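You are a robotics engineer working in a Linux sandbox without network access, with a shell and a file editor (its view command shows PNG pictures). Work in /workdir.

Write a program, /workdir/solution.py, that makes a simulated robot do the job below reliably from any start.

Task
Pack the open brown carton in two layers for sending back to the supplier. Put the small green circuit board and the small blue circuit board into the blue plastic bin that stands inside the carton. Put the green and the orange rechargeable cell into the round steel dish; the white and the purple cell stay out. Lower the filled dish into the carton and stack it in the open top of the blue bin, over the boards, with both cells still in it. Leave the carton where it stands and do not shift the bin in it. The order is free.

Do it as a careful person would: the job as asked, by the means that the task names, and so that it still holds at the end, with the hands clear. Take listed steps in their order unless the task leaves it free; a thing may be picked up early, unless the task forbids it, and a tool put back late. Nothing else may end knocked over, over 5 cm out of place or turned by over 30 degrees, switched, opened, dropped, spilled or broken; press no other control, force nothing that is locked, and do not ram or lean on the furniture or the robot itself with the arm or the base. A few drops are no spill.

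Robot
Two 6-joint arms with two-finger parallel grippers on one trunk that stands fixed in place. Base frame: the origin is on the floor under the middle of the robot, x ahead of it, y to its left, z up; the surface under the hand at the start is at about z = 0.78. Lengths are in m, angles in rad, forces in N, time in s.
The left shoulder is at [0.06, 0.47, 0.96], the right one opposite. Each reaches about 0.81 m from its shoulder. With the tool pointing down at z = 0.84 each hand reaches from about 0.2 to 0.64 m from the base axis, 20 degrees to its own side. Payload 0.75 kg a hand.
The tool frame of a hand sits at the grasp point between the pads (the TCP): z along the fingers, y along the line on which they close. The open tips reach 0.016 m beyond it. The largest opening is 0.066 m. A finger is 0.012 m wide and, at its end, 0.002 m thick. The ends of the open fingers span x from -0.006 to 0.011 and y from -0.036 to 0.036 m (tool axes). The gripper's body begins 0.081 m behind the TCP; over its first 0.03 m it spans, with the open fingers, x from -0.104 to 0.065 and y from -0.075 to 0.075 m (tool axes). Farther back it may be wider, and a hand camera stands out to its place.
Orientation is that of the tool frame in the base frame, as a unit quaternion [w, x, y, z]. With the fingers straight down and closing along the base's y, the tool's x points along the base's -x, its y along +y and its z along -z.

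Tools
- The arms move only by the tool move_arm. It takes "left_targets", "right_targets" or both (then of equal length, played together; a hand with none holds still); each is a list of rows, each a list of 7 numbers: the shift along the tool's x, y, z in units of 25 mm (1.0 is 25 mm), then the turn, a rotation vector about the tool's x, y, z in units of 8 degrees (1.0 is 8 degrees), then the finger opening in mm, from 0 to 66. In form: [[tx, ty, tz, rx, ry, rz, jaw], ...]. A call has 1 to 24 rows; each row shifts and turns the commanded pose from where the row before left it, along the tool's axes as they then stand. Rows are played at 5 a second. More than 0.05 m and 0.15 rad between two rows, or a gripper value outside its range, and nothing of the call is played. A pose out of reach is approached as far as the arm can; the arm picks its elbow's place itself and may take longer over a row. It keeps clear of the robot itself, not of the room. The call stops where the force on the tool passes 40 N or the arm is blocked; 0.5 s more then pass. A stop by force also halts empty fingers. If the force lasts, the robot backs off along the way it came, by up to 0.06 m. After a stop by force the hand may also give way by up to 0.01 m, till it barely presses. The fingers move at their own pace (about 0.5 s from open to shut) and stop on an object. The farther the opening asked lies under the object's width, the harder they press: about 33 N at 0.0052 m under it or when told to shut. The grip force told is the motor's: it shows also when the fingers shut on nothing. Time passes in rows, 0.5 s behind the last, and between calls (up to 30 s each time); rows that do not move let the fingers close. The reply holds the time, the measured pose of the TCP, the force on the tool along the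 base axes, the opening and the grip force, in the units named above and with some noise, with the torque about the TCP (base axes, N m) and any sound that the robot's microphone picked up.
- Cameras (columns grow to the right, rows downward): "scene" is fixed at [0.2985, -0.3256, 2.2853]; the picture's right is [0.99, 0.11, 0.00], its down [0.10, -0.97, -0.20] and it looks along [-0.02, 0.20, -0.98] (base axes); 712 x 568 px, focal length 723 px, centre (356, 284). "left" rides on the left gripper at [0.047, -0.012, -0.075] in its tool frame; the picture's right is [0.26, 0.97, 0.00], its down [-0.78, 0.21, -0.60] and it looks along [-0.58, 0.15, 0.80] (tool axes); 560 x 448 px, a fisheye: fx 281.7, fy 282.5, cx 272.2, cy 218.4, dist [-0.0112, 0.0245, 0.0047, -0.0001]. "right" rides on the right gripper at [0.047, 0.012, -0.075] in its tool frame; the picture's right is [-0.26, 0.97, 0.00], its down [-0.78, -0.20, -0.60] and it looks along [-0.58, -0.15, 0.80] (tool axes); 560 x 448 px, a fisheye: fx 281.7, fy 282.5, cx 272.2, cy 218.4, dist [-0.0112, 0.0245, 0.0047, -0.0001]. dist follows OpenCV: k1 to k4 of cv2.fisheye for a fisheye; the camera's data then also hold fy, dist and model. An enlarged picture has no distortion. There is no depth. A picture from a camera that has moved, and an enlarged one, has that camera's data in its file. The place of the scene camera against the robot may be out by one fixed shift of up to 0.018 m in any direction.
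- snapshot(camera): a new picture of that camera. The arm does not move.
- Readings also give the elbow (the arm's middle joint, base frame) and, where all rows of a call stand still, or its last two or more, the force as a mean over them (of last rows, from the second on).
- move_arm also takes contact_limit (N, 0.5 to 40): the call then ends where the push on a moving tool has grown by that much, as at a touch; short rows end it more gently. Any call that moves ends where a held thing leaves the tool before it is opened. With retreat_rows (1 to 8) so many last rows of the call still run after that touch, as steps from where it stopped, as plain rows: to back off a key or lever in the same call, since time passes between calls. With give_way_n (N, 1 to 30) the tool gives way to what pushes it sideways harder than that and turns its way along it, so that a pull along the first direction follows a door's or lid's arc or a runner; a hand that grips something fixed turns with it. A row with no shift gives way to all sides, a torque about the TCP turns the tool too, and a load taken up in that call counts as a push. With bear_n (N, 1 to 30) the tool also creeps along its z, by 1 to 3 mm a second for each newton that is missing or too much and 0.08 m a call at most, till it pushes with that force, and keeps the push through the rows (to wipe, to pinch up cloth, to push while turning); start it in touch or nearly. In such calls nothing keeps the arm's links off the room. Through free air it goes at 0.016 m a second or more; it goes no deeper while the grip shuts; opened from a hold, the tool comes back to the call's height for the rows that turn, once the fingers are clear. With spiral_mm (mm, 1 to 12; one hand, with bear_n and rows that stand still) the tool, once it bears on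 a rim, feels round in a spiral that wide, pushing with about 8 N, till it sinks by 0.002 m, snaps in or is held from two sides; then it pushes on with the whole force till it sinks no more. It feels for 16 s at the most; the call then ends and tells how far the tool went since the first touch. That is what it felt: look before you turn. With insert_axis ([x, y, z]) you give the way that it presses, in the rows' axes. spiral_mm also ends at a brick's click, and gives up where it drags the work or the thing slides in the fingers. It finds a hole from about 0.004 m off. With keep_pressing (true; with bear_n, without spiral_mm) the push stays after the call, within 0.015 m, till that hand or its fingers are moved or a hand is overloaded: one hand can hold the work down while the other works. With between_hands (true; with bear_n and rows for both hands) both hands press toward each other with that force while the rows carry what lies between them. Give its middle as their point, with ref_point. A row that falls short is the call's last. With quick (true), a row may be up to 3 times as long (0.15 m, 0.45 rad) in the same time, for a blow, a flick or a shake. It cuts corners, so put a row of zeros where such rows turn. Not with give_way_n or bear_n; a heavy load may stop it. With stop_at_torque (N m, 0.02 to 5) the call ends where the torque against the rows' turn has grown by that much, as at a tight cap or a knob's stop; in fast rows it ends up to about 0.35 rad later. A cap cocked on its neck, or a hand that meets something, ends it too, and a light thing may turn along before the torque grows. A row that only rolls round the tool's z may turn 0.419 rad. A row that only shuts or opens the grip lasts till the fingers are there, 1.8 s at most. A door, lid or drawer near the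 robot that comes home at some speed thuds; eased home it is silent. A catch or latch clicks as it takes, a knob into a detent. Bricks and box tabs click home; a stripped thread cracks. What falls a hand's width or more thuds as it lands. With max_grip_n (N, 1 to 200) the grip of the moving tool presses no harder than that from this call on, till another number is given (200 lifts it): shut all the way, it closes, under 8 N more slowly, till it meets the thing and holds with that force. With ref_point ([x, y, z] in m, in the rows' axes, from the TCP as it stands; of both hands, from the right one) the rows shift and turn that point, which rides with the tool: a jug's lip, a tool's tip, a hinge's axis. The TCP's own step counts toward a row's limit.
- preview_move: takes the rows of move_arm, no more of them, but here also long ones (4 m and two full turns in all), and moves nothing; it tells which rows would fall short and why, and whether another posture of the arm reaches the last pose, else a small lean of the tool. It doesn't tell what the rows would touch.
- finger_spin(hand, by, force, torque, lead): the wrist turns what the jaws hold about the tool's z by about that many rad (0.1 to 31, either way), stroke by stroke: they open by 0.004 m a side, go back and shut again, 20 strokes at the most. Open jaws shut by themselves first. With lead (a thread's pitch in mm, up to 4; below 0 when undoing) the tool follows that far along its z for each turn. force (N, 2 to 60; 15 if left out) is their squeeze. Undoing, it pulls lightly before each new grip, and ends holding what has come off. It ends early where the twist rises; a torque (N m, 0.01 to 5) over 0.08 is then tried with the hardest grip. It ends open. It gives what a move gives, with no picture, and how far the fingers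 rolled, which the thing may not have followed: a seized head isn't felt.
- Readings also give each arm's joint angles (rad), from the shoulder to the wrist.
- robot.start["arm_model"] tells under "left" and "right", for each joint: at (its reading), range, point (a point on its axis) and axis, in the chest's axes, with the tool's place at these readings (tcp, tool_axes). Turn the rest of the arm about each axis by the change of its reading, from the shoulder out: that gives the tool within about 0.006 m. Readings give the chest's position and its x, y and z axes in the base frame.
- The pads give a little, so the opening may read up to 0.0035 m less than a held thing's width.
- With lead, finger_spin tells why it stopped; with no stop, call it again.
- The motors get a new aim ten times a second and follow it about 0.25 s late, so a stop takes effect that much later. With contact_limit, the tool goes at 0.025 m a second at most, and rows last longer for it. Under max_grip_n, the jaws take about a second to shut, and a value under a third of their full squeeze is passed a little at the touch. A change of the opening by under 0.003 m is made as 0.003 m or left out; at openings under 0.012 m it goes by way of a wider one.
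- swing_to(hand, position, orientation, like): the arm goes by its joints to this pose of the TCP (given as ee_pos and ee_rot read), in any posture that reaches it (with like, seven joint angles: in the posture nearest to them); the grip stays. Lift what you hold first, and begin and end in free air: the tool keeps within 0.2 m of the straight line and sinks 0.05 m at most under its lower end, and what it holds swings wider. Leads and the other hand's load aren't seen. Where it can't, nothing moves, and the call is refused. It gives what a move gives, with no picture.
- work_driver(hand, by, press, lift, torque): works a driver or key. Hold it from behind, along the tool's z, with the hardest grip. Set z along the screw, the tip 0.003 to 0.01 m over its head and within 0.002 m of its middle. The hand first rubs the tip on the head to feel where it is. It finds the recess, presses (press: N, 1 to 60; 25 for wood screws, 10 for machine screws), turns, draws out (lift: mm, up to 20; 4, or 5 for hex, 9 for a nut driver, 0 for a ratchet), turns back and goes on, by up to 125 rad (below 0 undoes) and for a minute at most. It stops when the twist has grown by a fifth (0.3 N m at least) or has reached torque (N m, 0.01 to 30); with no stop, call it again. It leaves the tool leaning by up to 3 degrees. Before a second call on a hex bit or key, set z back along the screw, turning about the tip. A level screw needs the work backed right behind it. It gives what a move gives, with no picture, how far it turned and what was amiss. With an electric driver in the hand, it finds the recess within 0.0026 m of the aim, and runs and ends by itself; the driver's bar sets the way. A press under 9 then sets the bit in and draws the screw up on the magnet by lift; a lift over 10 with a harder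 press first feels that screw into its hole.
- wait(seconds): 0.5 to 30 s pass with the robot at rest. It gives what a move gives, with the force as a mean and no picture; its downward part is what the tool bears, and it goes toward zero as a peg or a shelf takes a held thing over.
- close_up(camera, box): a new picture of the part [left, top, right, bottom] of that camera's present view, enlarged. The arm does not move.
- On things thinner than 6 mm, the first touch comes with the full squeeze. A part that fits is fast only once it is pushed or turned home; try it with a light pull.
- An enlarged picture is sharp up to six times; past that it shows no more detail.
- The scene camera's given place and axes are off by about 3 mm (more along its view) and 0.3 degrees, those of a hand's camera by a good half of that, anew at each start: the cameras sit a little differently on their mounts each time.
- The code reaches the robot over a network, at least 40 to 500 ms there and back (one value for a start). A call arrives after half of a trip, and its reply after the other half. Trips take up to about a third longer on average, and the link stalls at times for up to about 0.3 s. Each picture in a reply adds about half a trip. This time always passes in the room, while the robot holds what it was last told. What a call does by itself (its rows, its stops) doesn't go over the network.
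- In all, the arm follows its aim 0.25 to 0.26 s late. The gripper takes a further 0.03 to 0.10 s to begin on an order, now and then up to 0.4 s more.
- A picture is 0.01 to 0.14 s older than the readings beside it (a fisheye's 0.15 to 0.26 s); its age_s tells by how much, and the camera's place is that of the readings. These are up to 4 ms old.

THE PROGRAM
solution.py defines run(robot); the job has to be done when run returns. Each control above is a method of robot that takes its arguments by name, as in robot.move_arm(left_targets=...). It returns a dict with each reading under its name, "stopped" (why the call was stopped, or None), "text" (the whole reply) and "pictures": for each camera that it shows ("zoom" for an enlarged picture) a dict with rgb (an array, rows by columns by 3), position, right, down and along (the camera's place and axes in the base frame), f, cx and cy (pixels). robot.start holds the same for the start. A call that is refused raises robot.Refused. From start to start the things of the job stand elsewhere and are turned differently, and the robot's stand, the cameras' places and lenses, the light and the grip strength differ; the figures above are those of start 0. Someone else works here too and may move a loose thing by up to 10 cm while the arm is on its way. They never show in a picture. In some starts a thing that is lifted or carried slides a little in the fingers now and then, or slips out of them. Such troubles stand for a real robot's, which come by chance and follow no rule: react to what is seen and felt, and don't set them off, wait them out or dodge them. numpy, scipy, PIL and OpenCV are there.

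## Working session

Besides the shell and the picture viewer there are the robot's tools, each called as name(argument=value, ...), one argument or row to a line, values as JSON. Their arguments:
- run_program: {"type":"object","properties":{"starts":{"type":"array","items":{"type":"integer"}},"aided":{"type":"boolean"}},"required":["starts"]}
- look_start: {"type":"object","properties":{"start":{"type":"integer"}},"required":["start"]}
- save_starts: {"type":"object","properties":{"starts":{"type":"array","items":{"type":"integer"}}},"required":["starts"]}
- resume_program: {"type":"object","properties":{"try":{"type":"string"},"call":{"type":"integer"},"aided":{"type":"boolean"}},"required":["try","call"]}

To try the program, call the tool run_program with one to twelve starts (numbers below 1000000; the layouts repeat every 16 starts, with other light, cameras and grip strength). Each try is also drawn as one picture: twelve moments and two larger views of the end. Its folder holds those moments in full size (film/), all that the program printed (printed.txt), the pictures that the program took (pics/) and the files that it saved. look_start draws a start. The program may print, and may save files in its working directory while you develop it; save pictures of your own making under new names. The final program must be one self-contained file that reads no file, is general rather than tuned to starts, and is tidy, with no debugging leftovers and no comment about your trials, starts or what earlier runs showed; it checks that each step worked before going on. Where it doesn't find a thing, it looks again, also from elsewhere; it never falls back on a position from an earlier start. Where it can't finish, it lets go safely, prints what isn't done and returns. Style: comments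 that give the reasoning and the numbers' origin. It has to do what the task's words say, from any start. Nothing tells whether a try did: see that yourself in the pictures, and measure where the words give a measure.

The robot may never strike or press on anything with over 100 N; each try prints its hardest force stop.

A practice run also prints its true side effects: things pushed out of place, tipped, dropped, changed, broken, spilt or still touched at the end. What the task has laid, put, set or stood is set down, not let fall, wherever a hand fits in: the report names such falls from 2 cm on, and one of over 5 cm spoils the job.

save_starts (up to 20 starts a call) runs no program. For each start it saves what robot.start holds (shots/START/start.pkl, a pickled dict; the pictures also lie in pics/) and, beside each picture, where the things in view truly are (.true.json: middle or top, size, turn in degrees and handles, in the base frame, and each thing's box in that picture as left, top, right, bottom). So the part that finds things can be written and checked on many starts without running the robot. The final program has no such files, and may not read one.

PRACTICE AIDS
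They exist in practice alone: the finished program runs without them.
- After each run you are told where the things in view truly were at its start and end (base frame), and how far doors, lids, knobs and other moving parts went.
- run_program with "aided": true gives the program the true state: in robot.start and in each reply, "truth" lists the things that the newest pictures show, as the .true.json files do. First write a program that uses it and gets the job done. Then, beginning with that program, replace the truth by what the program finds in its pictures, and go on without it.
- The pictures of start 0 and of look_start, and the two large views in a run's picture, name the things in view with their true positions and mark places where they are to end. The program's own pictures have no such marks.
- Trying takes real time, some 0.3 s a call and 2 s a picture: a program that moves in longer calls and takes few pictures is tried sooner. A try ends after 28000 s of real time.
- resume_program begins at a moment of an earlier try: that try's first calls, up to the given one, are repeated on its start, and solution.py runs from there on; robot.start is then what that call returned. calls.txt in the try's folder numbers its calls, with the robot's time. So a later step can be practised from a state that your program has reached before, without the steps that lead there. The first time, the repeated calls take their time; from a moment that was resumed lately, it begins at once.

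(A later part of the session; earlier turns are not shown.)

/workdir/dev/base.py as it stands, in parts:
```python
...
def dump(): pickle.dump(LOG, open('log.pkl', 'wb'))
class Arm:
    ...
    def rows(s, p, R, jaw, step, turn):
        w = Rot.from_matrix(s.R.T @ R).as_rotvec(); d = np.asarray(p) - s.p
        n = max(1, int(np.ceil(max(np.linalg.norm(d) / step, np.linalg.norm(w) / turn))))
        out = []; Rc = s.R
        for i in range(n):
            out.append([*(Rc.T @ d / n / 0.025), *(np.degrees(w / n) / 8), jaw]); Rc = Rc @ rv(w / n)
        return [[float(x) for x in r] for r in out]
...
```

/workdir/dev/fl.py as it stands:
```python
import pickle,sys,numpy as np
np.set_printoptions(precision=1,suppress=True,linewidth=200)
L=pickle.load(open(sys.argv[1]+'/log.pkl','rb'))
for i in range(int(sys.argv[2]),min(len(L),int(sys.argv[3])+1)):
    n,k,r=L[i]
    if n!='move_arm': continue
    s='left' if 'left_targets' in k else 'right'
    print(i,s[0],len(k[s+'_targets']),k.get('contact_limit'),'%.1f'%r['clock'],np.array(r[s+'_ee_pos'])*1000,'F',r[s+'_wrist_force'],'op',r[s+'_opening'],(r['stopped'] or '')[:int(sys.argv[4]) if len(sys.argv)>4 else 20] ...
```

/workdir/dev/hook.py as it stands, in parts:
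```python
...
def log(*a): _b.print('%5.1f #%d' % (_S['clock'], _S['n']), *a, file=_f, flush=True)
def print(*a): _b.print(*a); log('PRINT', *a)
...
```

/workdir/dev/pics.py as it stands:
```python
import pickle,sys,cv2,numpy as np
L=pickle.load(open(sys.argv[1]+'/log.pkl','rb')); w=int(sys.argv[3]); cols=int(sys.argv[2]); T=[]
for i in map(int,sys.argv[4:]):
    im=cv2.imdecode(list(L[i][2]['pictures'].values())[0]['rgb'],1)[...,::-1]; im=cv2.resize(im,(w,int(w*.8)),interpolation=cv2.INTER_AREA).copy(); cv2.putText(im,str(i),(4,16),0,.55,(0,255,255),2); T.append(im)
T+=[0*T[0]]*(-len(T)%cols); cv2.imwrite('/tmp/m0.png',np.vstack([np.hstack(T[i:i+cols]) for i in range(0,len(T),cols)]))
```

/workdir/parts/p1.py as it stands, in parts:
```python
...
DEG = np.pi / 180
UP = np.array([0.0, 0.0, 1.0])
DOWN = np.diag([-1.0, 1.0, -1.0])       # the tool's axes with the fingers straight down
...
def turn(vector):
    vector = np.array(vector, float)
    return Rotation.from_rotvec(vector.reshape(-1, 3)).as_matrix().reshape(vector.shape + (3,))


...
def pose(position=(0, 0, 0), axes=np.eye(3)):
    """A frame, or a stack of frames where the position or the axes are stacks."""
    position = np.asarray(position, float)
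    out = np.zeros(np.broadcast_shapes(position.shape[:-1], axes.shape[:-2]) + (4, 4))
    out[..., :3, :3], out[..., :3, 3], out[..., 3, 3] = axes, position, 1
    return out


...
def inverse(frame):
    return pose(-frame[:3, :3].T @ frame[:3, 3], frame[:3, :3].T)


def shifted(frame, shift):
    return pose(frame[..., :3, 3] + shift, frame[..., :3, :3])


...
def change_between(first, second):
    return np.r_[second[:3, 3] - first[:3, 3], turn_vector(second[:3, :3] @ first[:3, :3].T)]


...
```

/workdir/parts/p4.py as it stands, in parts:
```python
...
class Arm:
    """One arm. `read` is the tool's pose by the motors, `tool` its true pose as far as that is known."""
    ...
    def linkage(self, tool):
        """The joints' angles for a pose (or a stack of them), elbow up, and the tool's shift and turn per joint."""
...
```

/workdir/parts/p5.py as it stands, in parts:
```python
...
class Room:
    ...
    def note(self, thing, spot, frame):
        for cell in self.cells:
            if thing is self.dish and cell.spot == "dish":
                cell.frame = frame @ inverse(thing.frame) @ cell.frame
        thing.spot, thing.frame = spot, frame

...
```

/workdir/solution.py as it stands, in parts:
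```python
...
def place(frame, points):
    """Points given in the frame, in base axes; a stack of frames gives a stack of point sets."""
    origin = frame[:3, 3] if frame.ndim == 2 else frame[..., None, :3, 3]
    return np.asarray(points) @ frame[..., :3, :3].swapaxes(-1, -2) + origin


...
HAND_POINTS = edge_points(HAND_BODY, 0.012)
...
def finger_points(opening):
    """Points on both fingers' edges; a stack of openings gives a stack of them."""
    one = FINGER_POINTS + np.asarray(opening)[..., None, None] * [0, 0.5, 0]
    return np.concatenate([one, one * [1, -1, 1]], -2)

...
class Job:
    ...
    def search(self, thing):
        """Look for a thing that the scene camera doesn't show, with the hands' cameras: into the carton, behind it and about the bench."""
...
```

View /workdir/runs/015_start1/film.png

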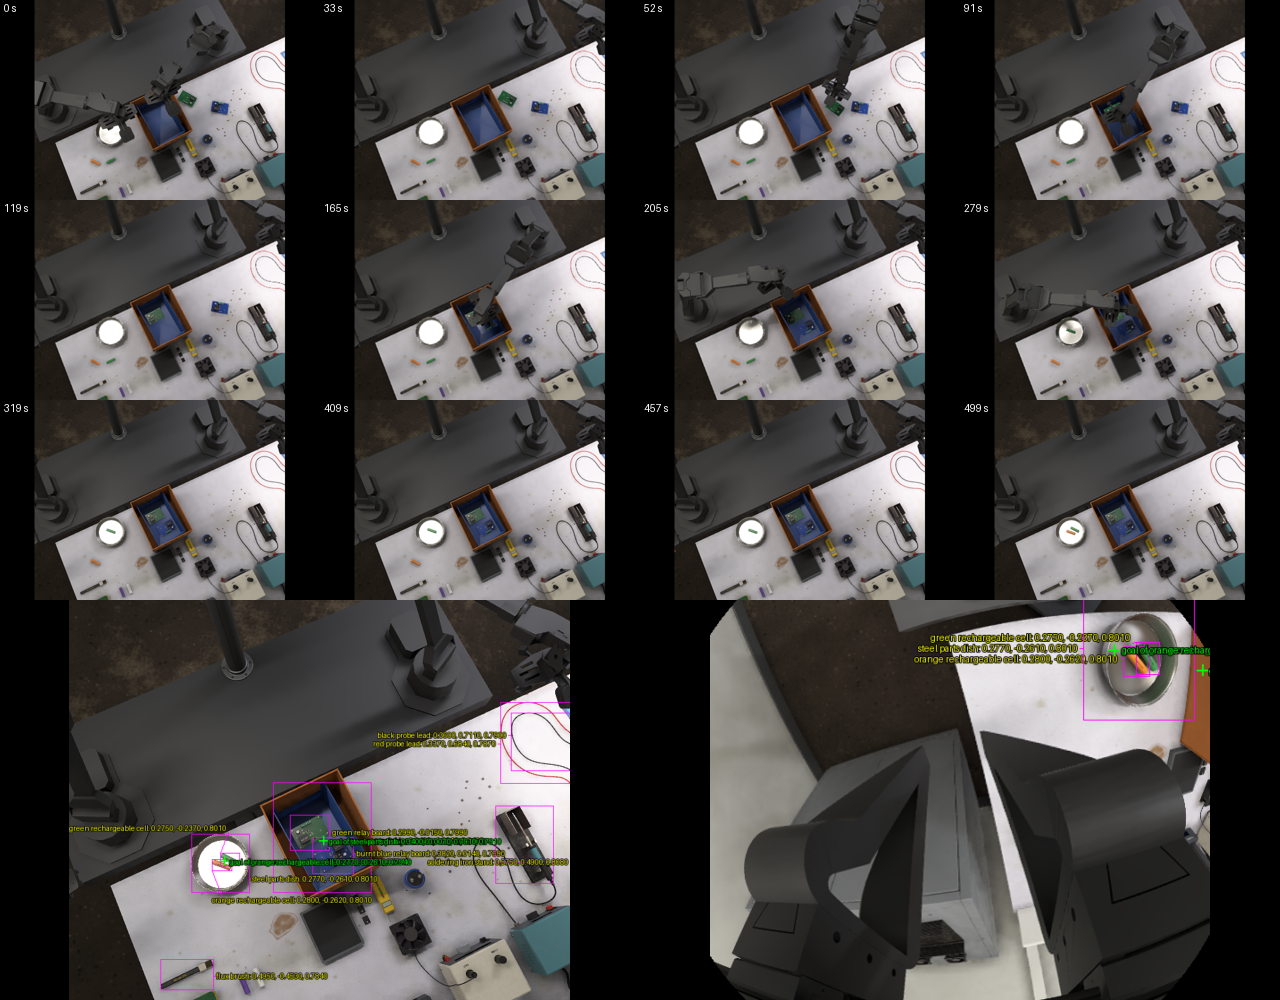

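```bash
cd /workdir; python dev/pics.py runs/015_start1 3 520 146 147 167; grep -h -B3 -A3 "PRINT" runs/015_start6/log.txt | cut -c1-190; grep -h -B12 -A8 "PRINT" runs/015_start3/log.txt | grep -v boxes| cut -c1-190
```

```text
299.5 #174   boxes True ['118:0.99'] [344.6   4.3   1.4 344.6   3.    4.4]
299.5 #174   locate green cell bench False ['8:0.00', '7:0.00', '9:0.00']  true [ 275. -236.  801.] yaw 137.0 tilt 45 z [0.791, 0.811]
299.5 #174   locate green cell bin True ['19:0.63'] [299.2 -48.1 795. ] yaw 3 tilt 0.0 true [ 275. -236.  801.] yaw 137.0 tilt 45 z [0.791, 0.811]
305.1 #175 PRINT Setback: the right hand has no room or reach to take the green cell
305.1 #177   locate dish bench True ['294:0.90'] [ 286.5 -236.9  780. ] yaw -4 tilt 0.2 true [ 279. -241.  801.] yaw -175.0 tilt 0 z [0.78, 0.822]
305.1 #178   locate green cell bin False ['51:0.27', '20:0.50', '50:0.16']  true [ 275. -236.  801.] yaw 137.0 tilt 45 z [0.791, 0.811]
305.1 #179   locate green cell bin False ['51:0.27', '50:0.30', '51:0.41']  true [ 275. -236.  801.] yaw 137.0 tilt 45 z [0.791, 0.811]
102.0 #70 look left [355.3 251.6 894.5] yaw -98 tilt 1.1 open 42.9 off [-1.7  0.2  0.   4.6 -1.7 -0.9] []
102.0 #70   locate blue board bench True ['64:1.00'] [331.7 236.  780. ] yaw -8 tilt 0.0 true [326. 234. 791.] yaw -8.0 tilt 0 z [0.78, 0.802]
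107.4 #73 creep [1.9 1.2 1. ]
107.4 #74 look left [355.  248.4 838.3] yaw -98 tilt 0.1 open 42.9 off [-1.7  0.2  0.   4.6 -1.7 -0.9] []
107.4 #74   locate blue board bench True ['76:0.93'] [330.4 235.9 780. ] yaw -8 tilt 0.0 true [326. 234. 791.] yaw -8.0 tilt 0 z [0.78, 0.802]
109.3 #75 creep [1.3]
110.9 #76 creep [1.1]
110.9 #76 lowered [ 0.5  0.8 -0.5] [2.6, -2.1, 5.7]
112.5 #77 jaw 0 0.0249
115.3 #78 STOPPED stopped in row 8 (left hand): the held thing left the tool; the commanded pose is now the measured one
115.3 #78 PRINT Setback: the blue board slipped out of the fingers
116.9 #79 jaw 0.011 0.011
120.6 #82   locate dish bench True ['324:0.81'] [ 263.5 -226.3  780. ] yaw 2 tilt 0.0 true [ 261. -229.  801.] yaw 4.0 tilt 0 z [0.78, 0.822]
120.6 #83   locate green cell bench True ['51:0.98'] [ 426.9 -180.9  787. ] yaw 7 tilt 0.0 true [ 425. -183.  787.] yaw -83.0 tilt 0 z [0.78, 0.794]
120.6 #84   locate orange cell bench True ['51:0.96'] [ 436.4 -404.3  787. ] yaw 65 tilt 0.0 true [ 433. -407.  787.] yaw 155.0 tilt 0 z [0.78, 0.794]
120.6 #85   locate green board bin True ['112:0.99'] [287.9   3.  788. ] yaw 74 tilt 0.0 true [285.   0. 799.] yaw 74.0 tilt 0 z [0.788, 0.81]
120.6 #86   locate blue board bench True ['112:1.00'] [332.9 235.7 780. ] yaw -12 tilt 0.1 true [330. 233. 791.] yaw -12.0 tilt 0 z [0.78, 0.802]
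120.6 #86 plan take the blue board [357.8 246.6 809. ] yaw -102 tilt 0.1 open 43 clear [69.5 80. ] strain -0.46
128.4 #88 look left [356.6 251.9 893.9] yaw -102 tilt 1.2 open 42.9 off [-1.7  0.2 -0.   4.5 -1.7 -0.9] []
--
294.0 #206   locate dish bench True ['135:0.96'] [ 267.  -225.7  779.9] yaw -1 tilt 0.2 true [ 261. -229.  801.] yaw 4.0 tilt 0 z [0.78, 0.822]
294.0 #206   locate green cell dish True ['32:0.97'] [ 266.4 -223.3  801. ] yaw 36 tilt 0.2 true [ 262. -225.  801.] yaw -54.0 tilt 25 z [0.792, 0.811]
294.0 #206   locate orange cell dish True ['31:0.90'] [ 275.7 -251.6  801. ] yaw 32 tilt 0.2 true [ 269. -255.  801.] yaw 122.0 tilt 45 z [0.791, 0.811]
297.0 #208 creep [3.5 1.8]
297.0 #209 look right [ 186.2 -226.4  852.5] yaw -86 tilt 21.0 open 25.8 off [-1.3 -0.2 -0.3  4.5 -1.5  0.8] []
297.0 #209   locate dish bench True ['138:0.94'] [ 266.9 -225.6  780. ] yaw 0 tilt 0.2 true [ 261. -229.  801.] yaw 4.0 tilt 0 z [0.78, 0.822]
297.0 #209   locate green cell dish True ['31:0.94'] [ 266.4 -223.2  801. ] yaw 36 tilt 0.1 true [ 262. -225.  801.] yaw -54.0 tilt 25 z [0.792, 0.811]
297.0 #209   locate orange cell dish True ['32:0.97'] [ 275.3 -251.8  801. ] yaw 32 tilt 0.1 true [ 269. -255.  801.] yaw 122.0 tilt 45 z [0.791, 0.811]
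299.1 #211 ease
299.1 #211 creep [12.1]
299.1 #211 lowered [-10.6   1.1  30. ] [0.5, -6.1, -5.7]
299.1 #211 PRINT Setback: the fingers do not get down to the dish
302.9 #214   locate dish bench True ['325:0.82'] [ 267.4 -224.7  780. ] yaw 0 tilt 0.1 true [ 261. -229.  801.] yaw 4.0 tilt 0 z [0.78, 0.822]
302.9 #215   locate green cell dish True ['51:1.00'] [ 267.9 -221.8  801. ] yaw 36 tilt 0.0 true [ 262. -225.  801.] yaw -54.0 tilt 25 z [0.792, 0.811]
302.9 #216   locate orange cell dish True ['52:1.00'] [ 276.6 -250.9  801. ] yaw 32 tilt 0.0 true [ 269. -255.  801.] yaw 122.0 tilt 45 z [0.791, 0.811]
302.9 #217   locate green board bin True ['112:0.99'] [291.4   4.8 788. ] yaw 74 tilt 0.0 true [285.   0. 799.] yaw 74.0 tilt 0 z [0.788, 0.81]
302.9 #218   locate blue board bin True ['80:0.85'] [391.7  18.5 788. ] yaw 94 tilt 0.1 true [386.  14. 799.] yaw 94.0 tilt 0 z [0.788, 0.81]
302.9 #218 plan take the dish [ 276.6 -297.9  823.5] yaw -176 tilt 21.0 open 26 clear [15.2 43. ] strain -0.20
308.6 #220 look right [ 278.5 -306.9  915.7] yaw -176 tilt 20.3 open 26.7 off [-1.3 -0.2 -0.3  4.5 -1.5  0.7] []
```

View /tmp/m0.png

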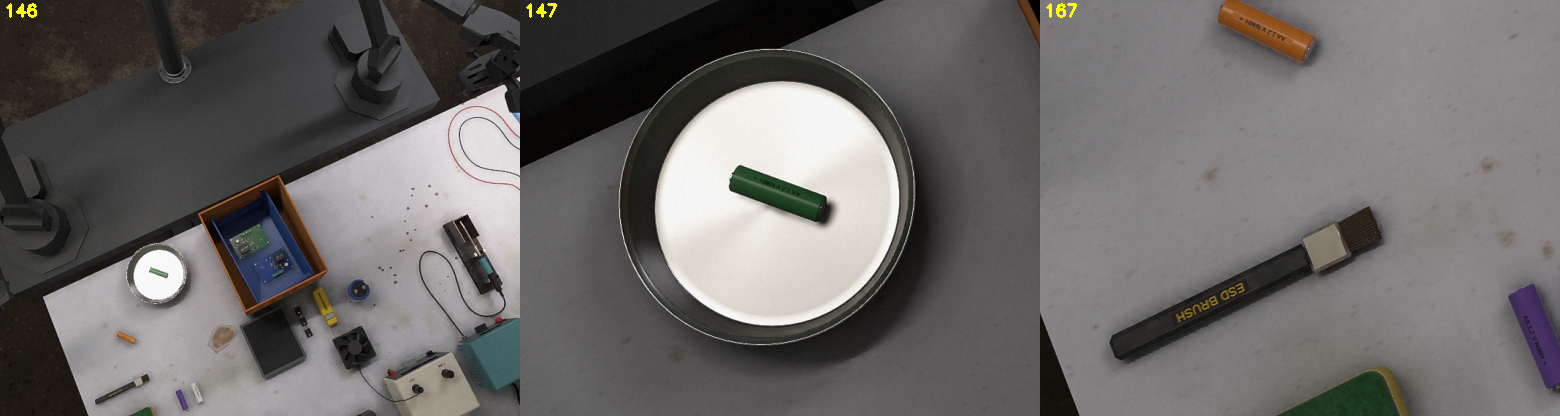

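```bash
cd /workdir; python dev/fl.py runs/015_start3 204 212; python - <<'E'
import pickle
L=pickle.load(open('runs/015_start3/log.pkl','rb'))
for i in (208,210): print(L[i][1]); print(L[i][2]['text'][:900])
E
grep "plan take the dish" runs/01[45]*/log.txt | cut -c1-170
cat > dev/st.py <<'E'
import re,sys,glob,collections,numpy as np
S=collections.defaultdict(list)
for f in sum([glob.glob('/workdir/runs/%s*/log.txt'%a) for a in sys.argv[1:]],[]):
    hand=set()
    for l in open(f):
        m=re.match(r'\s*[\d.]+ #(\d+) look',l)
        if m: hand.add(m[1])
        m=re.match(r"\s*[\d.]+ #(\d+)   locate (.*) (\w+) (True|False) \[(.*?)\] (?:\[(.*?)\].*?)?(?: ?true \[(.*?)\].*)?$",l.rstrip())
        if not m: continue
        fits=[tuple(map(float,x.strip(" '").split(':'))) for x in m[5].split(',') if x.strip()]
        key=(m[2],m[3],'hand' if m[1] in hand else 'scene')
        if m[4]=='True':
            ok=m[7] is None or np.linalg.norm(np.array(m[6].split(),float)[:2]-np.array(m[7].split(),float)[:2])<15
            S[key].append(('T' if ok else 'F',*fits[-1]))
            for x in fits[:-1]: S[key].append(('r',*x))
        else:
            for x in fits: S[key].append(('r',*x))
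for k in sorted(S):
    T=sorted((s,n) for c,n,s in S[k] if c=='T'); F=sorted((s,n) for c,n,s in S[k] if c=='F'); R=sorted((s,n) for c,n,s in S[k] if c=='r' and n*s>=11)
    f=lambda x:' '.join('%d:%.2f'%(n,s) for s,n in x)
    print('%-30s'%' '.join(k),'true',len(T),'low',f(T[:4]),'| FALSE',f(F[-3:]),'| rej',f(R[-3:]))
E
python dev/st.py 014 015
```

```text
204 r 5 None 292.4 [ 190.8 -235.5  874.1] F [2.1, 2.2, 7.0] op 0.0267 
205 r 5 None 294.0 [ 190.1 -234.   855.4] F [-3.1, 1.2, 17.6] op 0.0267 
207 r 4 None 295.8 [ 190.6 -233.5  855.5] F [-4.0, -19.4, 12.1] op 0.0261 
208 r 3 None 297.0 [ 191.7 -227.3  855.6] F [-2.4, -20.3, 13.7] op 0.0258 
210 r 4 None 298.1 [ 191.8 -226.5  855.6] F [-4.7, -8.8, 25.0] op 0.0261 
211 r 2 None 299.1 [ 188.1 -226.9  856.5] F [0.5, -6.1, -5.7] op 0.0267 
212 r 15 None 302.9 [ 242.4 -565.8 1072.8] F [-7.3, 4.4, -8.4] op 0.0267 
{'right_targets': [[-0.1986903895245984, -0.026691394751903186, 0.011698349410629305, 0.02997315570587991, -0.011789600008032544, 0.13379667503080012, 26.0], [-0.05138792916071555, 0.011965918356715566, 0.0048060058647081405, -0.029673458647297358, 0.04492287232300301, 0.13806740442263896, 26.0], [0.0, 0.0, 0.0, 0.0, 0.0, 0.0, 26.0]]}
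clock: 297.0
left_ee_pos: [0.2503, 0.5532, 1.0802]
left_ee_rot: [0.003, -0.001, 0.998, -0.057]
left_wrist_force: [-0.4, -0.6, -0.3]
left_torque: [-0.01, -0.02, 0.0]
left_opening: 0.0357
left_grasp_force: 0.0
left_joint angles: [-0.51, -0.468, 0.0, 1.958, 0.103, 1.702, -0.497]
left_elbow: [-0.012, 0.4302, 1.255]
right_ee_pos: [0.1917, -0.2273, 0.8556]
right_ee_rot: [-0.139, 0.743, -0.636, 0.158]
right_wrist_force: [-2.4, -20.3, 13.7]
right_torque: [0.11, 0.17, 0.32]
right_opening: 0.0258
right_grasp_force: 0.0
right_joint angles: [1.37, -0.04, 0.0, 2.456, -0.642, 0.738, 0.129]
right_elbow: [0.0689, -0.4232, 1.262]
right joints allow a turn about the tool's z of: [2.793, -3.142]
chest position: [0.0, -0.0001, 0.9601]
chest axes: [[1.0, 0.0, 0.0], [0.0, 1.0, 0.0], [0.0, 0.0, 1.0]]
{'right_targets': [[0.18184153176000528, 0.10112450853200228, 0.2546774700893728, -0.029337945790530548, 0.04830536191016085, -0.03706569135359131, 26.0], [-0.0028211774538067225, 0.04853867468427753, 0.15377890685082551, -0.011031906521960278, -0.014305247235357497, -0.017636542383110663, 26.0], [-0.002745789130973453, 0.04834054668915844, 0.15379189518227143, -0.011019630177143726, -0.0144107827292277, -0.017490279767098885, 26.0], [0.0, 0.0, 0.0, 0.0, 0.0, 0.0, 26.0]]}
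clock: 298.1
left_ee_pos: [0.2503, 0.5532, 1.0802]
left_ee_rot: [0.003, -0.001, 0.998, -0.057]
left_wrist_force: [-0.4, 0.4, -1.3]
left_torque: [0.01, -0.01, -0.01]
left_opening: 0.0357
left_grasp_force: 0.0
left_joint angles: [-0.51, -0.468, 0.0, 1.958, 0.103, 1.702, -0.497]
left_elbow: [-0.012, 0.4302, 1.255]
right_ee_pos: [0.1918, -0.2265, 0.8556]
right_ee_rot: [-0.141, 0.741, -0.638, 0.157]
right_wrist_force: [-4.7, -8.8, 25.0]
right_torque: [-0.71, 0.16, -0.12]
right_opening: 0.0261
right_grasp_force: 0.1
right_joint angles: [1.37, -0.04, 0.0, 2.456, -0.646, 0.735, 0.136]
right_elbow: [0.07, -0.423, 1.262]
right hand out of reach, approached as far as the arm can: row 1 (row 1: the arm would meet the robot's body; short by 0.004 m and 0.0 rad)
right joints allow a turn about the tool's z of: [0.175, -2.967]
chest position: [0.0, -0.0001, 0.9601]
chest axes: [[1.0, 0.0, 0.0], [0.0, 1
runs/014_start0/log.txt:249.7 #189 plan take the dish [ 286.6 -383.8  823.4] yaw -168 tilt 21.0 open 26 clear [37.  55.6] strain -0.20
runs/014_start13/log.txt:396.5 #245 plan take the dish [ 318.7 -307.1  823.4] yaw 170 tilt 21.0 open 26 clear [29.6 43. ] strain -0.20
runs/015_start3/log.txt:282.7 #200 plan take the dish [ 192.9 -229.2  823.4] yaw -84 tilt 21.0 open 26 clear [32.4 20.4] strain -0.20
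runs/015_start3/log.txt:302.9 #218 plan take the dish [ 276.6 -297.9  823.5] yaw -176 tilt 21.0 open 26 clear [15.2 43. ] strain -0.20
runs/015_start3/log.txt:308.6 #220 plan take the dish [ 276.3 -298.2  823.6] yaw -176 tilt 20.8 open 26 clear [15.2 43. ] strain -0.20
runs/015_start3/log.txt:310.3 #222 plan take the dish [ 193.8 -229.7  823.3] yaw -83 tilt 21.1 open 26 clear [31.8 20.3] strain -0.19
runs/015_start3/log.txt:314.4 #224 plan take the dish [ 277.  -298.1  823.6] yaw -176 tilt 20.8 open 26 clear [15.4 43. ] strain -0.20
runs/015_start3/log.txt:318.7 #226 plan take the dish [ 276.7 -297.9  823.6] yaw -176 tilt 20.8 open 26 clear [15.2 43. ] strain -0.20
runs/015_start3/log.txt:320.3 #228 plan take the dish [ 277.  -297.9  823.5] yaw -176 tilt 20.8 open 26 clear [15.2 43. ] strain -0.20
runs/015_start4/log.txt:313.0 #195 plan take the dish [ 289.2 -264.   823.4] yaw -179 tilt 21.0 open 26 clear [30.  25.5] strain -0.20
runs/015_start6/log.txt:375.9 #229 plan take the dish [ 289.4 -310.7  823.3] yaw 179 tilt 21.1 open 26 clear [27.5 18.4] strain -0.20
blue board bench hand          true 16 low 76:0.93 76:0.97 77:0.97 65:0.98 | FALSE  | rej 
blue board bench scene         true 19 low 99:1.00 99:1.00 99:1.00 99:1.00 | FALSE 100:0.99 99:1.00 112:1.00 | rej 113:0.16 113:0.17 113:0.17
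blue board bin hand            true 6 low 38:0.66 38:0.68 39:0.69 37:0.78 | FALSE  | rej 
blue board bin scene           true 36 low 78:0.73 78:0.74 78:0.74 78:0.74 | FALSE  | rej 27:0.59 31:0.61 21:0.86
dish bench hand                true 62 low 103:0.81 146:0.81 114:0.82 118:0.82 | FALSE  | rej 
dish bench scene               true 55 low 324:0.78 324:0.78 324:0.80 324:0.80 | FALSE 326:0.77 324:0.82 324:0.91 | rej 
dish bin hand                  true 5 low 111:0.88 110:0.90 110:0.91 113:0.93 | FALSE  | rej 
dish bin scene                 true 8 low 326:0.92 327:0.92 326:0.93 326:0.93 | FALSE  | rej 
green board bench hand         true 17 low 63:0.84 72:0.86 46:0.89 64:0.95 | FALSE  | rej 44:0.36 59:0.49
green board bench scene        true 12 low 112:0.99 112:0.99 112:0.99 98:1.00 | FALSE 112:1.00 112:1.00 112:1.00 | rej 98:0.39 101:0.39 101:0.39
green board bin hand           true 7 low 51:0.71 51:0.73 50:0.76 13:0.92 | FALSE  | rej 
green board bin scene          true 37 low 100:0.64 100:0.64 100:0.65 100:0.66 | FALSE  | rej 111:0.49 34:0.50 111:0.50
green cell bench hand          true 14 low 45:0.93 46:0.93 46:0.96 46:0.96 | FALSE  | rej 32:0.44 32:0.44 22:0.50
green cell bench scene         true 33 low 51:0.88 51:0.90 51:0.90 51:0.94 | FALSE 51:0.98 51:0.98 51:1.00 | rej 34:0.62 34:0.62 34:0.62
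green cell bin hand            true 0 low  | FALSE 19:0.63 19:0.63 | rej 
green cell bin scene           true 0 low  | FALSE  | rej 51:0.53 25:0.56 21:0.67
green cell dish hand           true 39 low 32:0.75 30:0.80 28:0.82 31:0.87 | FALSE  | rej 
green cell dish scene          true 18 low 51:0.88 51:0.88 49:0.90 51:0.90 | FALSE  | rej 
orange cell bench hand         true 18 low 46:0.93 45:0.96 45:0.96 47:0.96 | FALSE  | rej 
orange cell bench scene        true 46 low 51:0.92 51:0.92 51:0.92 51:0.92 | FALSE 51:0.90 51:0.92 51:0.98 | rej 42:0.36 52:0.37 51:0.43
orange cell bin hand           true 0 low  | FALSE  | rej 
orange cell bin scene          true 0 low  | FALSE 13:0.62 13:0.62 13:0.62 | rej 
orange cell dish hand          true 23 low 26:0.88 31:0.90 26:0.92 26:0.92 | FALSE  | rej 20:0.55
orange cell dish scene         true 11 low 51:0.63 51:0.88 51:0.88 51:0.94 | FALSE  | rej 52:0.54 51:0.55 51:0.55
```

```bash
cd /workdir; sed -n '/#218 plan/,/#240/p' runs/015_start3/log.txt | grep -v "boxes\|cell" | cut -c1-170; cp solution.py /tmp/sol_keep.py; cat parts/p1.py parts/p2.py parts/p3.py parts/p4.py > solution.py; cat >> solution.py <<'E'
import pickle,re
def run(robot):
    arm=Arm(robot,'right',np.zeros(12)); out=[]
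    def axes(yaw,pitch,roll): return turn(UP*yaw)@DOWN@turn([0,pitch,0])@turn([roll,0,0])
    first=True
    for y in (-0.12,-0.23,-0.33):
      for yaw,roll in ((0,0),(-90,0),(-90,-21),(-90,21)):
        for x in (0.16,0.19,0.22,0.25):
            top=pose((x,y,1.0),axes(yaw*DEG,0,roll*DEG)); rows=[]
            stops=[arm.read,top]+[shifted(top,-UP*0.01*i) for i in range(1,21)]
            for a,b in zip(stops,stops[1:]):
                s=change_between(np.eye(4),inverse(a)@b); rows.append([*map(float,s[:3]/.025),*map(float,s[3:]/(8*DEG)),26.])
            try: r=robot.preview_move(right_targets=rows)
            except robot.Refused as e: r={'text':'REF '+str(e)}
            if first: print(r); first=False
            out.append((y,yaw,roll,x,top,r['text']))
    pickle.dump(out,open('prev.pkl','wb'))
E
```

```text
302.9 #218 plan take the dish [ 276.6 -297.9  823.5] yaw -176 tilt 21.0 open 26 clear [15.2 43. ] strain -0.20
308.6 #220 look right [ 278.5 -306.9  915.7] yaw -176 tilt 20.3 open 26.7 off [-1.3 -0.2 -0.3  4.5 -1.5  0.7] []
308.6 #220   locate dish bench True ['117:0.91'] [ 267.6 -225.   779.9] yaw 13 tilt 0.2 true [ 261. -229.  801.] yaw 4.0 tilt 0 z [0.78, 0.822]
308.6 #220 plan take the dish [ 276.3 -298.2  823.6] yaw -176 tilt 20.8 open 26 clear [15.2 43. ] strain -0.20
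310.3 #222 look right [ 277.  -307.2  912.5] yaw -176 tilt 20.9 open 26.7 off [-1.4 -0.1 -0.4  4.5 -1.6  0.8] []
310.3 #222   locate dish bench True ['120:0.85'] [ 267.5 -225.   780. ] yaw 3 tilt 0.1 true [ 261. -229.  801.] yaw 4.0 tilt 0 z [0.78, 0.822]
310.3 #222 plan take the dish [ 193.8 -229.7  823.3] yaw -83 tilt 21.1 open 26 clear [31.8 20.3] strain -0.19
314.4 #224 look right [ 185.4 -231.2  906.9] yaw -84 tilt 21.4 open 26.7 off [-1.4 -0.1 -0.4  4.5 -1.6  0.8] []
314.4 #224   locate dish bench True ['129:0.95'] [ 267.6 -225.   779.9] yaw -9 tilt 0.2 true [ 261. -229.  801.] yaw 4.0 tilt 0 z [0.78, 0.822]
314.4 #224 plan take the dish [ 277.  -298.1  823.6] yaw -176 tilt 20.8 open 26 clear [15.4 43. ] strain -0.20
318.7 #226 look right [ 276.7 -305.   910.7] yaw -176 tilt 21.3 open 26.7 off [-1.4 -0.1 -0.4  4.5 -1.6  0.7] []
318.7 #226   locate dish bench True ['120:0.83'] [ 267.9 -224.7  780. ] yaw 9 tilt 0.2 true [ 261. -229.  801.] yaw 4.0 tilt 0 z [0.78, 0.822]
318.7 #226 plan take the dish [ 276.7 -297.9  823.6] yaw -176 tilt 20.8 open 26 clear [15.2 43. ] strain -0.20
320.3 #228 look right [ 276.7 -306.1  914. ] yaw -176 tilt 21.0 open 26.7 off [-1.4 -0.1 -0.4  4.5 -1.6  0.7] []
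320.3 #228   locate dish bench True ['119:0.90'] [ 268.  -224.8  779.9] yaw -1 tilt 0.2 true [ 261. -229.  801.] yaw 4.0 tilt 0 z [0.78, 0.822]
320.3 #228 plan take the dish [ 277.  -297.9  823.5] yaw -176 tilt 20.8 open 26 clear [15.2 43. ] strain -0.20
321.9 #230 look right [ 277.9 -306.3  912.5] yaw -176 tilt 20.8 open 26.7 off [-1.4 -0.  -0.4  4.5 -1.6  0.7] []
321.9 #230   locate dish bench True ['119:0.88'] [ 267.8 -224.8  780. ] yaw 1 tilt 0.1 true [ 261. -229.  801.] yaw 4.0 tilt 0 z [0.78, 0.822]
328.2 #234 creep [1.7 1.1 0.9 0.5]
328.2 #235 look right [ 280.5 -305.5  852.2] yaw -174 tilt 20.5 open 26.7 off [-1.4 -0.  -0.4  4.5 -1.6  0.7] []
328.2 #235   locate dish bench True ['114:0.87'] [ 268.2 -224.9  780. ] yaw -1 tilt 0.1 true [ 261. -229.  801.] yaw 4.0 tilt 0 z [0.78, 0.822]
330.1 #236 creep [1.5]
331.6 #237 creep [1.1]
331.6 #237 lowered [-0.3  0.1 -1. ] [2.3, -0.6, 6.2]
333.2 #238 jaw 0 0.0023
335.5 #240 look right [ 275.1 -298.9  851.4] yaw -176 tilt 20.9 open 2.3 off [-1.4 -0.  -0.4  4.5 -1.6  0.8] []
```

run_program(
  starts=[3],
  aided=true,
)

```text
start 3: the program ran to its end; ended at 5 s after 48 calls; force stops 0; side effects: none; picture: runs/016_start3/film.png
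truly, at the start (base frame, m): green relay board middle [0.257, 0.336, 0.791], turned 67.0 degrees; repair bin middle [0.34, -0.001, 0.846], turned -86.0 degrees; burnt blue relay board middle [0.326, 0.234, 0.791], turned -8.0 degrees; green rechargeable cell middle [0.425, -0.183, 0.787], turned -83.0 degrees; screw dish top [0.261, -0.229, 0.794], turned 4.0 degrees; orange rechargeable cell middle [0.433, -0.407, 0.787], turned 155.0 degrees; steel parts dish middle [0.261, -0.229, 0.801], turned 4.0 degrees; open carton middle [0.34, 0.0, 0.87], turned -3.0 degrees; power transistor middle [0.507, 0.02, 0.782], turned -90.0 degrees; large blue capacitor middle [0.53, 0.17, 0.822], turned -90.0 degrees; yellow capacitor discharger middle [0.541, 0.085, 0.788], turned -90.0 degrees; power transistor middle [0.537, 0.02, 0.782], turned -90.0 degrees; fresh carbon filter cassette middle [0.55, -0.07, 0.787], turned -90.0 degrees; power transistor middle [0.567, 0.02, 0.782], turned -90.0 degrees
truly, at the end (base frame, m): green relay board middle [0.257, 0.336, 0.791], turned 67.0 degrees; repair bin middle [0.34, -0.001, 0.846], turned -86.0 degrees; burnt blue relay board middle [0.326, 0.234, 0.791], turned -8.0 degrees; green rechargeable cell middle [0.425, -0.183, 0.787], turned -83.0 degrees; screw dish top [0.261, -0.229, 0.794], turned 4.0 degrees; orange rechargeable cell middle [0.433, -0.407, 0.787], turned 155.0 degrees; steel parts dish middle [0.261, -0.229, 0.801], turned 4.0 degrees; open carton middle [0.34, 0.0, 0.87], turned -3.0 degrees; power transistor middle [0.507, 0.02, 0.782], turned -90.0 degrees; large blue capacitor middle [0.53, 0.17, 0.822], turned -90.0 degrees; yellow capacitor discharger middle [0.541, 0.085, 0.788], turned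 -90.0 degrees; power transistor middle [0.537, 0.02, 0.782], turned -90.0 degrees; fresh carbon filter cassette middle [0.55, -0.07, 0.787], turned -90.0 degrees; power transistor middle [0.567, 0.02, 0.782], turned -90.0 degrees
{'stopped': None, 'text': "right hand would fall short: row 17, 18, 19, 20, 21 (row 17: the arm would meet the robot's body; short by 0.008 m and 0.0 rad; no clear posture reaches the last pose from here)", 'right hand would fall short': "row 17, 18, 19, 20, 21 (row 17: the arm would meet the robot's body; short by 0.008 m and 0.0 rad; no clear posture reaches the last pose from here)", 'truth': [{'name': 'green relay board', 'centre': [0.257, 0.336, 0.791], 'size': [0.09, 0.06, 0.022], 'yaw': 67.0, 'tilt': 0, 'foot_top_z': [0.78, 0.802]}, {'name': 'repair bin', 'centre': [0.34, -0.001, 0.846], 'size': [0.15, 0.235, 0.125], 'yaw': -86.0, 'tilt': 0, 'foot_top_z': [0.784, 0.909], 'handles': [[0.226, -0.009, 0.849]]}, {'name': 'burnt blue relay board', 'centre': [0.326, 0.234, 0.791], 'size': [0.09, 0.06, 0.022], 'yaw': -8.0, 'tilt': 0, 'foot_top_z': [0.78, 0.802]}, {'name': 'green rechargeable cell', 'centre': [0.425, -0.183, 0.787], 'size': [0.014, 0.05, 0.014], 'yaw': -83.0, 'tilt': 0, 'foot_top_z': [0.78, 0.794]}, {'name': 'screw dish', 'top': [0.261, -0.229, 0.794], 'size': [0.094, 0.094], 'yaw': 4.0}, {'name': 'orange rechargeable cell', 'centre': [0.433, -0.407, 0.787], 'size': [0.014, 0.05, 0.014], 'yaw': 155.0, 'tilt': 0, 'foot_top_z': [0.78, 0.794]}, {'name': 'steel parts dish', 'centre': [0.261, -0.229, 0.801], 'size': [0.15, 0.146, 0.042], 'yaw': 4.0, 'tilt': 0, 'foot_top_z': [0.78, 0.822]}, {'name': 'open carton', 'centre': [0.34, 0.0, 0.87], 'size': [0.264, 0.227, 0.18], 'yaw': -3.0, 'tilt': 0, 'foot_top_z': [0.78, 0.96]}, {'name': 'power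 transistor', 'centre': [0.507, 0.02, 0.782], 'size': [0.016, 0.028, 0.005], 'yaw': -90.0, 'tilt': 0, 'foot_top_z': [0.78, 0.785]}, {'name': 'large blue capacitor', 'centre': [0.53, 0.17, 0.822], 'size': [0.05, 0.05, 0.085], 'yaw': -90.0, 'tilt': 0, 'foot_top_z': [0.78, 0.865]}, {'name': 'yellow capacitor discharger', 'centre': [0.541, 0.085, 0.788], 'size': [0.03, 0.118, 0.016], 'yaw': -90.0, 'tilt': 0, 'foot_top_z': [0.78, 0.796]}, {'name': 'power transistor', 'centre': [0.537, 0.02, 0.782], 'size': [0.016, 0.028, 0.005], 'yaw': -90.0, 'tilt': 0, 'foot_top_z': [0.78, 0.785]}, {'name': 'fresh carbon filter cassette', 'centre': [0.55, -0.07, 0.787], 'size': [0.12, 0.14, 0.014], 'yaw': -90.0, 'tilt': 0, 'foot_top_z': [0.78, 0.794]}, {'name': 'power transistor', 'centre': [0.567, 0.02, 0.782], 'size': [0.016, 0.028, 0.005], 'yaw': -90.0, 'tilt': 0, 'foot_top_z': [0.78, 0.785]}], 'pictures': {}}
```

```bash
cd /workdir; cp /tmp/sol_keep.py solution.py; cat > /tmp/a.py <<'E'
exec(open('/workdir/dev/lib.py').read())
import re
for y,yaw,roll,x,top,t in pickle.load(open('/workdir/runs/016_start3/prev.pkl','rb')):
    m=re.search(r'\(row (\d+): ([^;]*); short by ([\d.]+)',t)
    if not m: print(y,yaw,roll,x,'ok',t[:30]); continue
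    z=1.0-0.01*(int(m[1])-1)+float(m[3]); f=shifted(top,UP*(z-1)); P=place(f,np.vstack([HAND_POINTS,finger_points(.026)]))
    low=[P[P[:,0]<e,2].min() if (P[:,0]<e).any() else 9 for e in (0.12,0.14,0.16,0.18)]
    print(y,yaw,roll,x,'z %.3f'%z,m[2][-18:],'lowest behind x<120,140,160,180',np.array(low)*1000)
E
python /tmp/a.py
```

```text
-0.12 0 0 0.16 z 0.848 t the robot's body lowest behind x<120,140,160,180 [918. 866. 832. 832.]
-0.12 0 0 0.19 z 0.820 t the robot's body lowest behind x<120,140,160,180 [9000.   890.   872.   813.2]
-0.12 0 0 0.22 ok every row is in reach
-0.12 0 0 0.25 ok every row is in reach
-0.12 -90 0 0.16 z 0.846 t the robot's body lowest behind x<120,140,160,180 [918.  848.4 830.  830. ]
-0.12 -90 0 0.19 z 0.846 t the robot's body lowest behind x<120,140,160,180 [918.  918.  866.8 830. ]
-0.12 -90 0 0.22 z 0.822 t the robot's body lowest behind x<120,140,160,180 [9000. 9000.  894.  894.]
-0.12 -90 0 0.25 ok every row is in reach
-0.12 -90 -21 0.16 z 1.008 s at the shoulder) lowest behind x<120,140,160,180 [1023.1 1001.9  987.7  987.7]
-0.12 -90 -21 0.19 z 1.001 s at the shoulder) lowest behind x<120,140,160,180 [1041.3 1025.7 1009.   987.8]
-0.12 -90 -21 0.22 z 0.941 s at the shoulder) lowest behind x<120,140,160,180 [998.8 981.3 981.3 956.1]
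-0.12 -90 -21 0.25 z 0.881 s at the shoulder) lowest behind x<120,140,160,180 [9000.  9000.   921.3  921.3]
-0.12 -90 21 0.16 z 0.834 t the robot's body lowest behind x<120,140,160,180 [928.1 834.5 823.7 813.7]
-0.12 -90 21 0.19 z 0.834 t the robot's body lowest behind x<120,140,160,180 [9000.  9000.   924.   823.7]
-0.12 -90 21 0.22 ok every row is in reach
-0.12 -90 21 0.25 ok every row is in reach
-0.23 0 0 0.16 z 0.849 t the robot's body lowest behind x<120,140,160,180 [919. 867. 833. 833.]
-0.23 0 0 0.19 z 0.821 t the robot's body lowest behind x<120,140,160,180 [9000.   891.   873.   814.2]
-0.23 0 0 0.22 ok every row is in reach
-0.23 0 0 0.25 ok every row is in reach
-0.23 -90 0 0.16 z 0.849 t the robot's body lowest behind x<120,140,160,180 [921.  851.4 833.  833. ]
-0.23 -90 0 0.19 z 0.848 t the robot's body lowest behind x<120,140,160,180 [920.  920.  868.8 832. ]
-0.23 -90 0 0.22 z 0.824 t the robot's body lowest behind x<120,140,160,180 [9000. 9000.  896.  896.]
-0.23 -90 0 0.25 ok every row is in reach
-0.23 -90 -21 0.16 z 1.006 s at the shoulder) lowest behind x<120,140,160,180 [1021.1  999.9  985.7  985.7]
-0.23 -90 -21 0.19 z 0.960 s at the shoulder) lowest behind x<120,140,160,180 [1000.3  984.7  968.   946.8]
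-0.23 -90 -21 0.22 z 0.901 s at the shoulder) lowest behind x<120,140,160,180 [958.8 941.3 941.3 916.1]
-0.23 -90 -21 0.25 z 0.861 s at the shoulder) lowest behind x<120,140,160,180 [9000.  9000.   901.3  901.3]
-0.23 -90 21 0.16 z 0.835 t the robot's body lowest behind x<120,140,160,180 [929.1 835.5 824.7 814.7]
-0.23 -90 21 0.19 z 0.835 t the robot's body lowest behind x<120,140,160,180 [9000.  9000.   925.   824.7]
-0.23 -90 21 0.22 ok every row is in reach
-0.23 -90 21 0.25 ok every row is in reach
-0.33 0 0 0.16 z 0.850 t the robot's body lowest behind x<120,140,160,180 [920. 868. 834. 834.]
-0.33 0 0 0.19 z 0.821 t the robot's body lowest behind x<120,140,160,180 [9000.   891.   873.   814.2]
-0.33 0 0 0.22 ok every row is in reach
-0.33 0 0 0.25 ok every row is in reach
-0.33 -90 0 0.16 z 0.850 t the robot's body lowest behind x<120,140,160,180 [922.  852.4 834.  834. ]
-0.33 -90 0 0.19 z 0.850 t the robot's body lowest behind x<120,140,160,180 [922.  922.  870.8 834. ]
-0.33 -90 0 0.22 z 0.826 t the robot's body lowest behind x<120,140,160,180 [9000. 9000.  898.  898.]
-0.33 -90 0 0.25 ok every row is in reach
-0.33 -90 -21 0.16 z 0.941 s at the shoulder) lowest behind x<120,140,160,180 [956.1 934.9 920.7 920.7]
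-0.33 -90 -21 0.19 z 0.876 s at the shoulder) lowest behind x<120,140,160,180 [916.3 900.7 884.  862.8]
-0.33 -90 -21 0.22 z 0.842 s at the shoulder) lowest behind x<120,140,160,180 [899.8 882.3 882.3 857.1]
-0.33 -90 -21 0.25 z 0.825 s at the shoulder) lowest behind x<120,140,160,180 [9000.  9000.   865.3  865.3]
-0.33 -90 21 0.16 z 0.838 t the robot's body lowest behind x<120,140,160,180 [932.1 838.5 827.7 817.7]
-0.33 -90 21 0.19 z 0.837 t the robot's body lowest behind x<120,140,160,180 [9000.  9000.   927.   826.7]
-0.33 -90 21 0.22 ok every row is in reach
-0.33 -90 21 0.25 ok every row is in reach
```

```bash
cd /workdir; cat > /tmp/a.py <<'E'
exec(open('/workdir/dev/lib.py').read())
import re
np.set_printoptions(precision=2)
st=pickle.load(open('/workdir/shots/3/start.pkl','rb'))
class F: start=st
arm=Arm(F,'right',np.zeros(12)); print(st['arm_model']['right'], arm.shoulder)
for y,yaw,roll,x,top,t in pickle.load(open('/workdir/runs/016_start3/prev.pkl','rb')):
    m=re.search(r'\(row (\d+): ([^;]*); short by ([\d.]+)',t)
    if not m or 'shoulder' not in m[2]: continue
    z=1.0-0.01*(int(m[1])-1)+float(m[3]); f=shifted(top,UP*(z-1)); print(y,x,'%.3f'%z,m[2],arm.linkage(f)[0])
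L=pickle.load(open('/workdir/runs/015_start3/log.pkl','rb'))
for i in (204,205,208,210): arm.note(L[i][2]); print(arm.linkage(arm.read)[0], L[i][2]['right_joint angles'], [l for l in L[i][2]['text'].split('\n') if 'reach' in l])
E
python /tmp/a.py; cat > dev/short.py <<'E'
import pickle,sys,glob
for a in sys.argv[1:]:
  for r in sorted(glob.glob('/workdir/runs/%s*/log.pkl'%a)):
    for i,(n,k,x) in enumerate(pickle.load(open(r,'rb'))):
        for l in x['text'].split('\n'):
            if 'out of reach' in l: s=l.split()[0]; print(r[14:-8],i,x[s+'_ee_pos'],l[l.index('can:')+4:][:150])
E
python dev/short.py 012 013 014 015
```

```text
{'at': [1.04336, 0.20804, 0.0, 1.08786, -0.00122, 1.8579, 1.04231], 'range': [[-3.05433, 3.05433], [-1.81514, 1.22173], [0.0, 0.0], [0.03491, 3.10669], [-3.05433, 3.05433], [-1.8326, 2.19911], [-3.05433, 3.05433]], 'point': [[0.06, -0.47, -0.048], [0.06, -0.47, 0.0], [0.06, -0.47, 0.0], [0.1205, -0.3661, 0.2812], [0.2174, -0.1998, 0.3355], [0.2658, -0.1166, 0.3627], [0.2653, -0.1178, 0.258]], 'axis': [[0.0, 0.0, 1.0], [-0.8641, 0.5034, 0.0], [0.0, 0.0, 0.0], [-0.8641, 0.5034, 0.0], [0.4845, 0.8316, 0.2715], [-0.8639, 0.5037, -0.0012], [-0.0051, -0.011, -0.9999]], 'slides': [False, False, False, False, False, False, False], 'tcp': [0.2649, -0.1189, 0.163], 'tool_axes': [[-1.0, 0.0002, 0.0043], [0.0001, 0.9999, -0.011], [-0.0043, -0.011, -0.9999]]} [ 0.06 -0.47  0.96]
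-0.12 0.16 1.008 joint 6 at its end (1 is at the shoulder) [ 1.49 -1.38  1.6  -0.38  1.34 -3.14]
-0.12 0.19 1.001 joint 6 at its end (1 is at the shoulder) [ 1.41 -1.36  1.6  -0.38  1.29  3.08]
-0.12 0.22 0.941 joint 6 at its end (1 is at the shoulder) [ 1.32 -1.28  1.71 -0.4   1.08  3.08]
-0.12 0.25 0.881 joint 6 at its end (1 is at the shoulder) [ 1.24 -1.15  1.76 -0.45  0.89  3.09]
-0.23 0.16 1.006 joint 6 at its end (1 is at the shoulder) [ 1.45 -1.74  1.97 -0.38  1.31  3.12]
-0.23 0.19 0.960 joint 6 at its end (1 is at the shoulder) [ 1.33 -1.66  2.07 -0.4   1.11  3.07]
-0.23 0.22 0.901 joint 6 at its end (1 is at the shoulder) [ 1.22 -1.52  2.16 -0.46  0.86  3.08]
-0.23 0.25 0.861 joint 6 at its end (1 is at the shoulder) [ 1.11 -1.38  2.17 -0.53  0.68  3.08]
-0.33 0.16 0.941 joint 6 at its end (1 is at the shoulder) [ 1.37 -2.04  2.4  -0.39  1.16  3.09]
-0.33 0.19 0.876 joint 6 at its end (1 is at the shoulder) [ 1.18 -1.83  2.53 -0.49  0.78  3.08]
-0.33 0.22 0.842 joint 6 at its end (1 is at the shoulder) [ 1.01 -1.63  2.54 -0.62  0.55  3.1 ]
-0.33 0.25 0.825 joint 6 at its end (1 is at the shoulder) [ 0.87 -1.49  2.5  -0.73  0.42  3.09]
[ 1.36 -1.5   2.27 -0.6   0.78  0.  ] [1.363, -0.129, 0.0, 2.47, -0.6, 0.784, 0.0] []
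[ 1.36 -1.45  2.31 -0.66  0.7   0.07] [1.365, -0.075, 0.0, 2.501, -0.663, 0.7, 0.065] []
[ 1.37 -1.41  2.26 -0.64  0.74  0.13] [1.37, -0.04, 0.0, 2.456, -0.642, 0.738, 0.129] []
[ 1.37 -1.41  2.26 -0.64  0.73  0.14] [1.37, -0.04, 0.0, 2.456, -0.646, 0.735, 0.136] ["right hand out of reach, approached as far as the arm can: row 1 (row 1: the arm would meet the robot's body; short by 0.004 m and 0.0 rad)"]
015_start3 210 [0.1918, -0.2265, 0.8556]  row 1 (row 1: the arm would meet the robot's body; short by 0.004 m and 0.0 rad)
```

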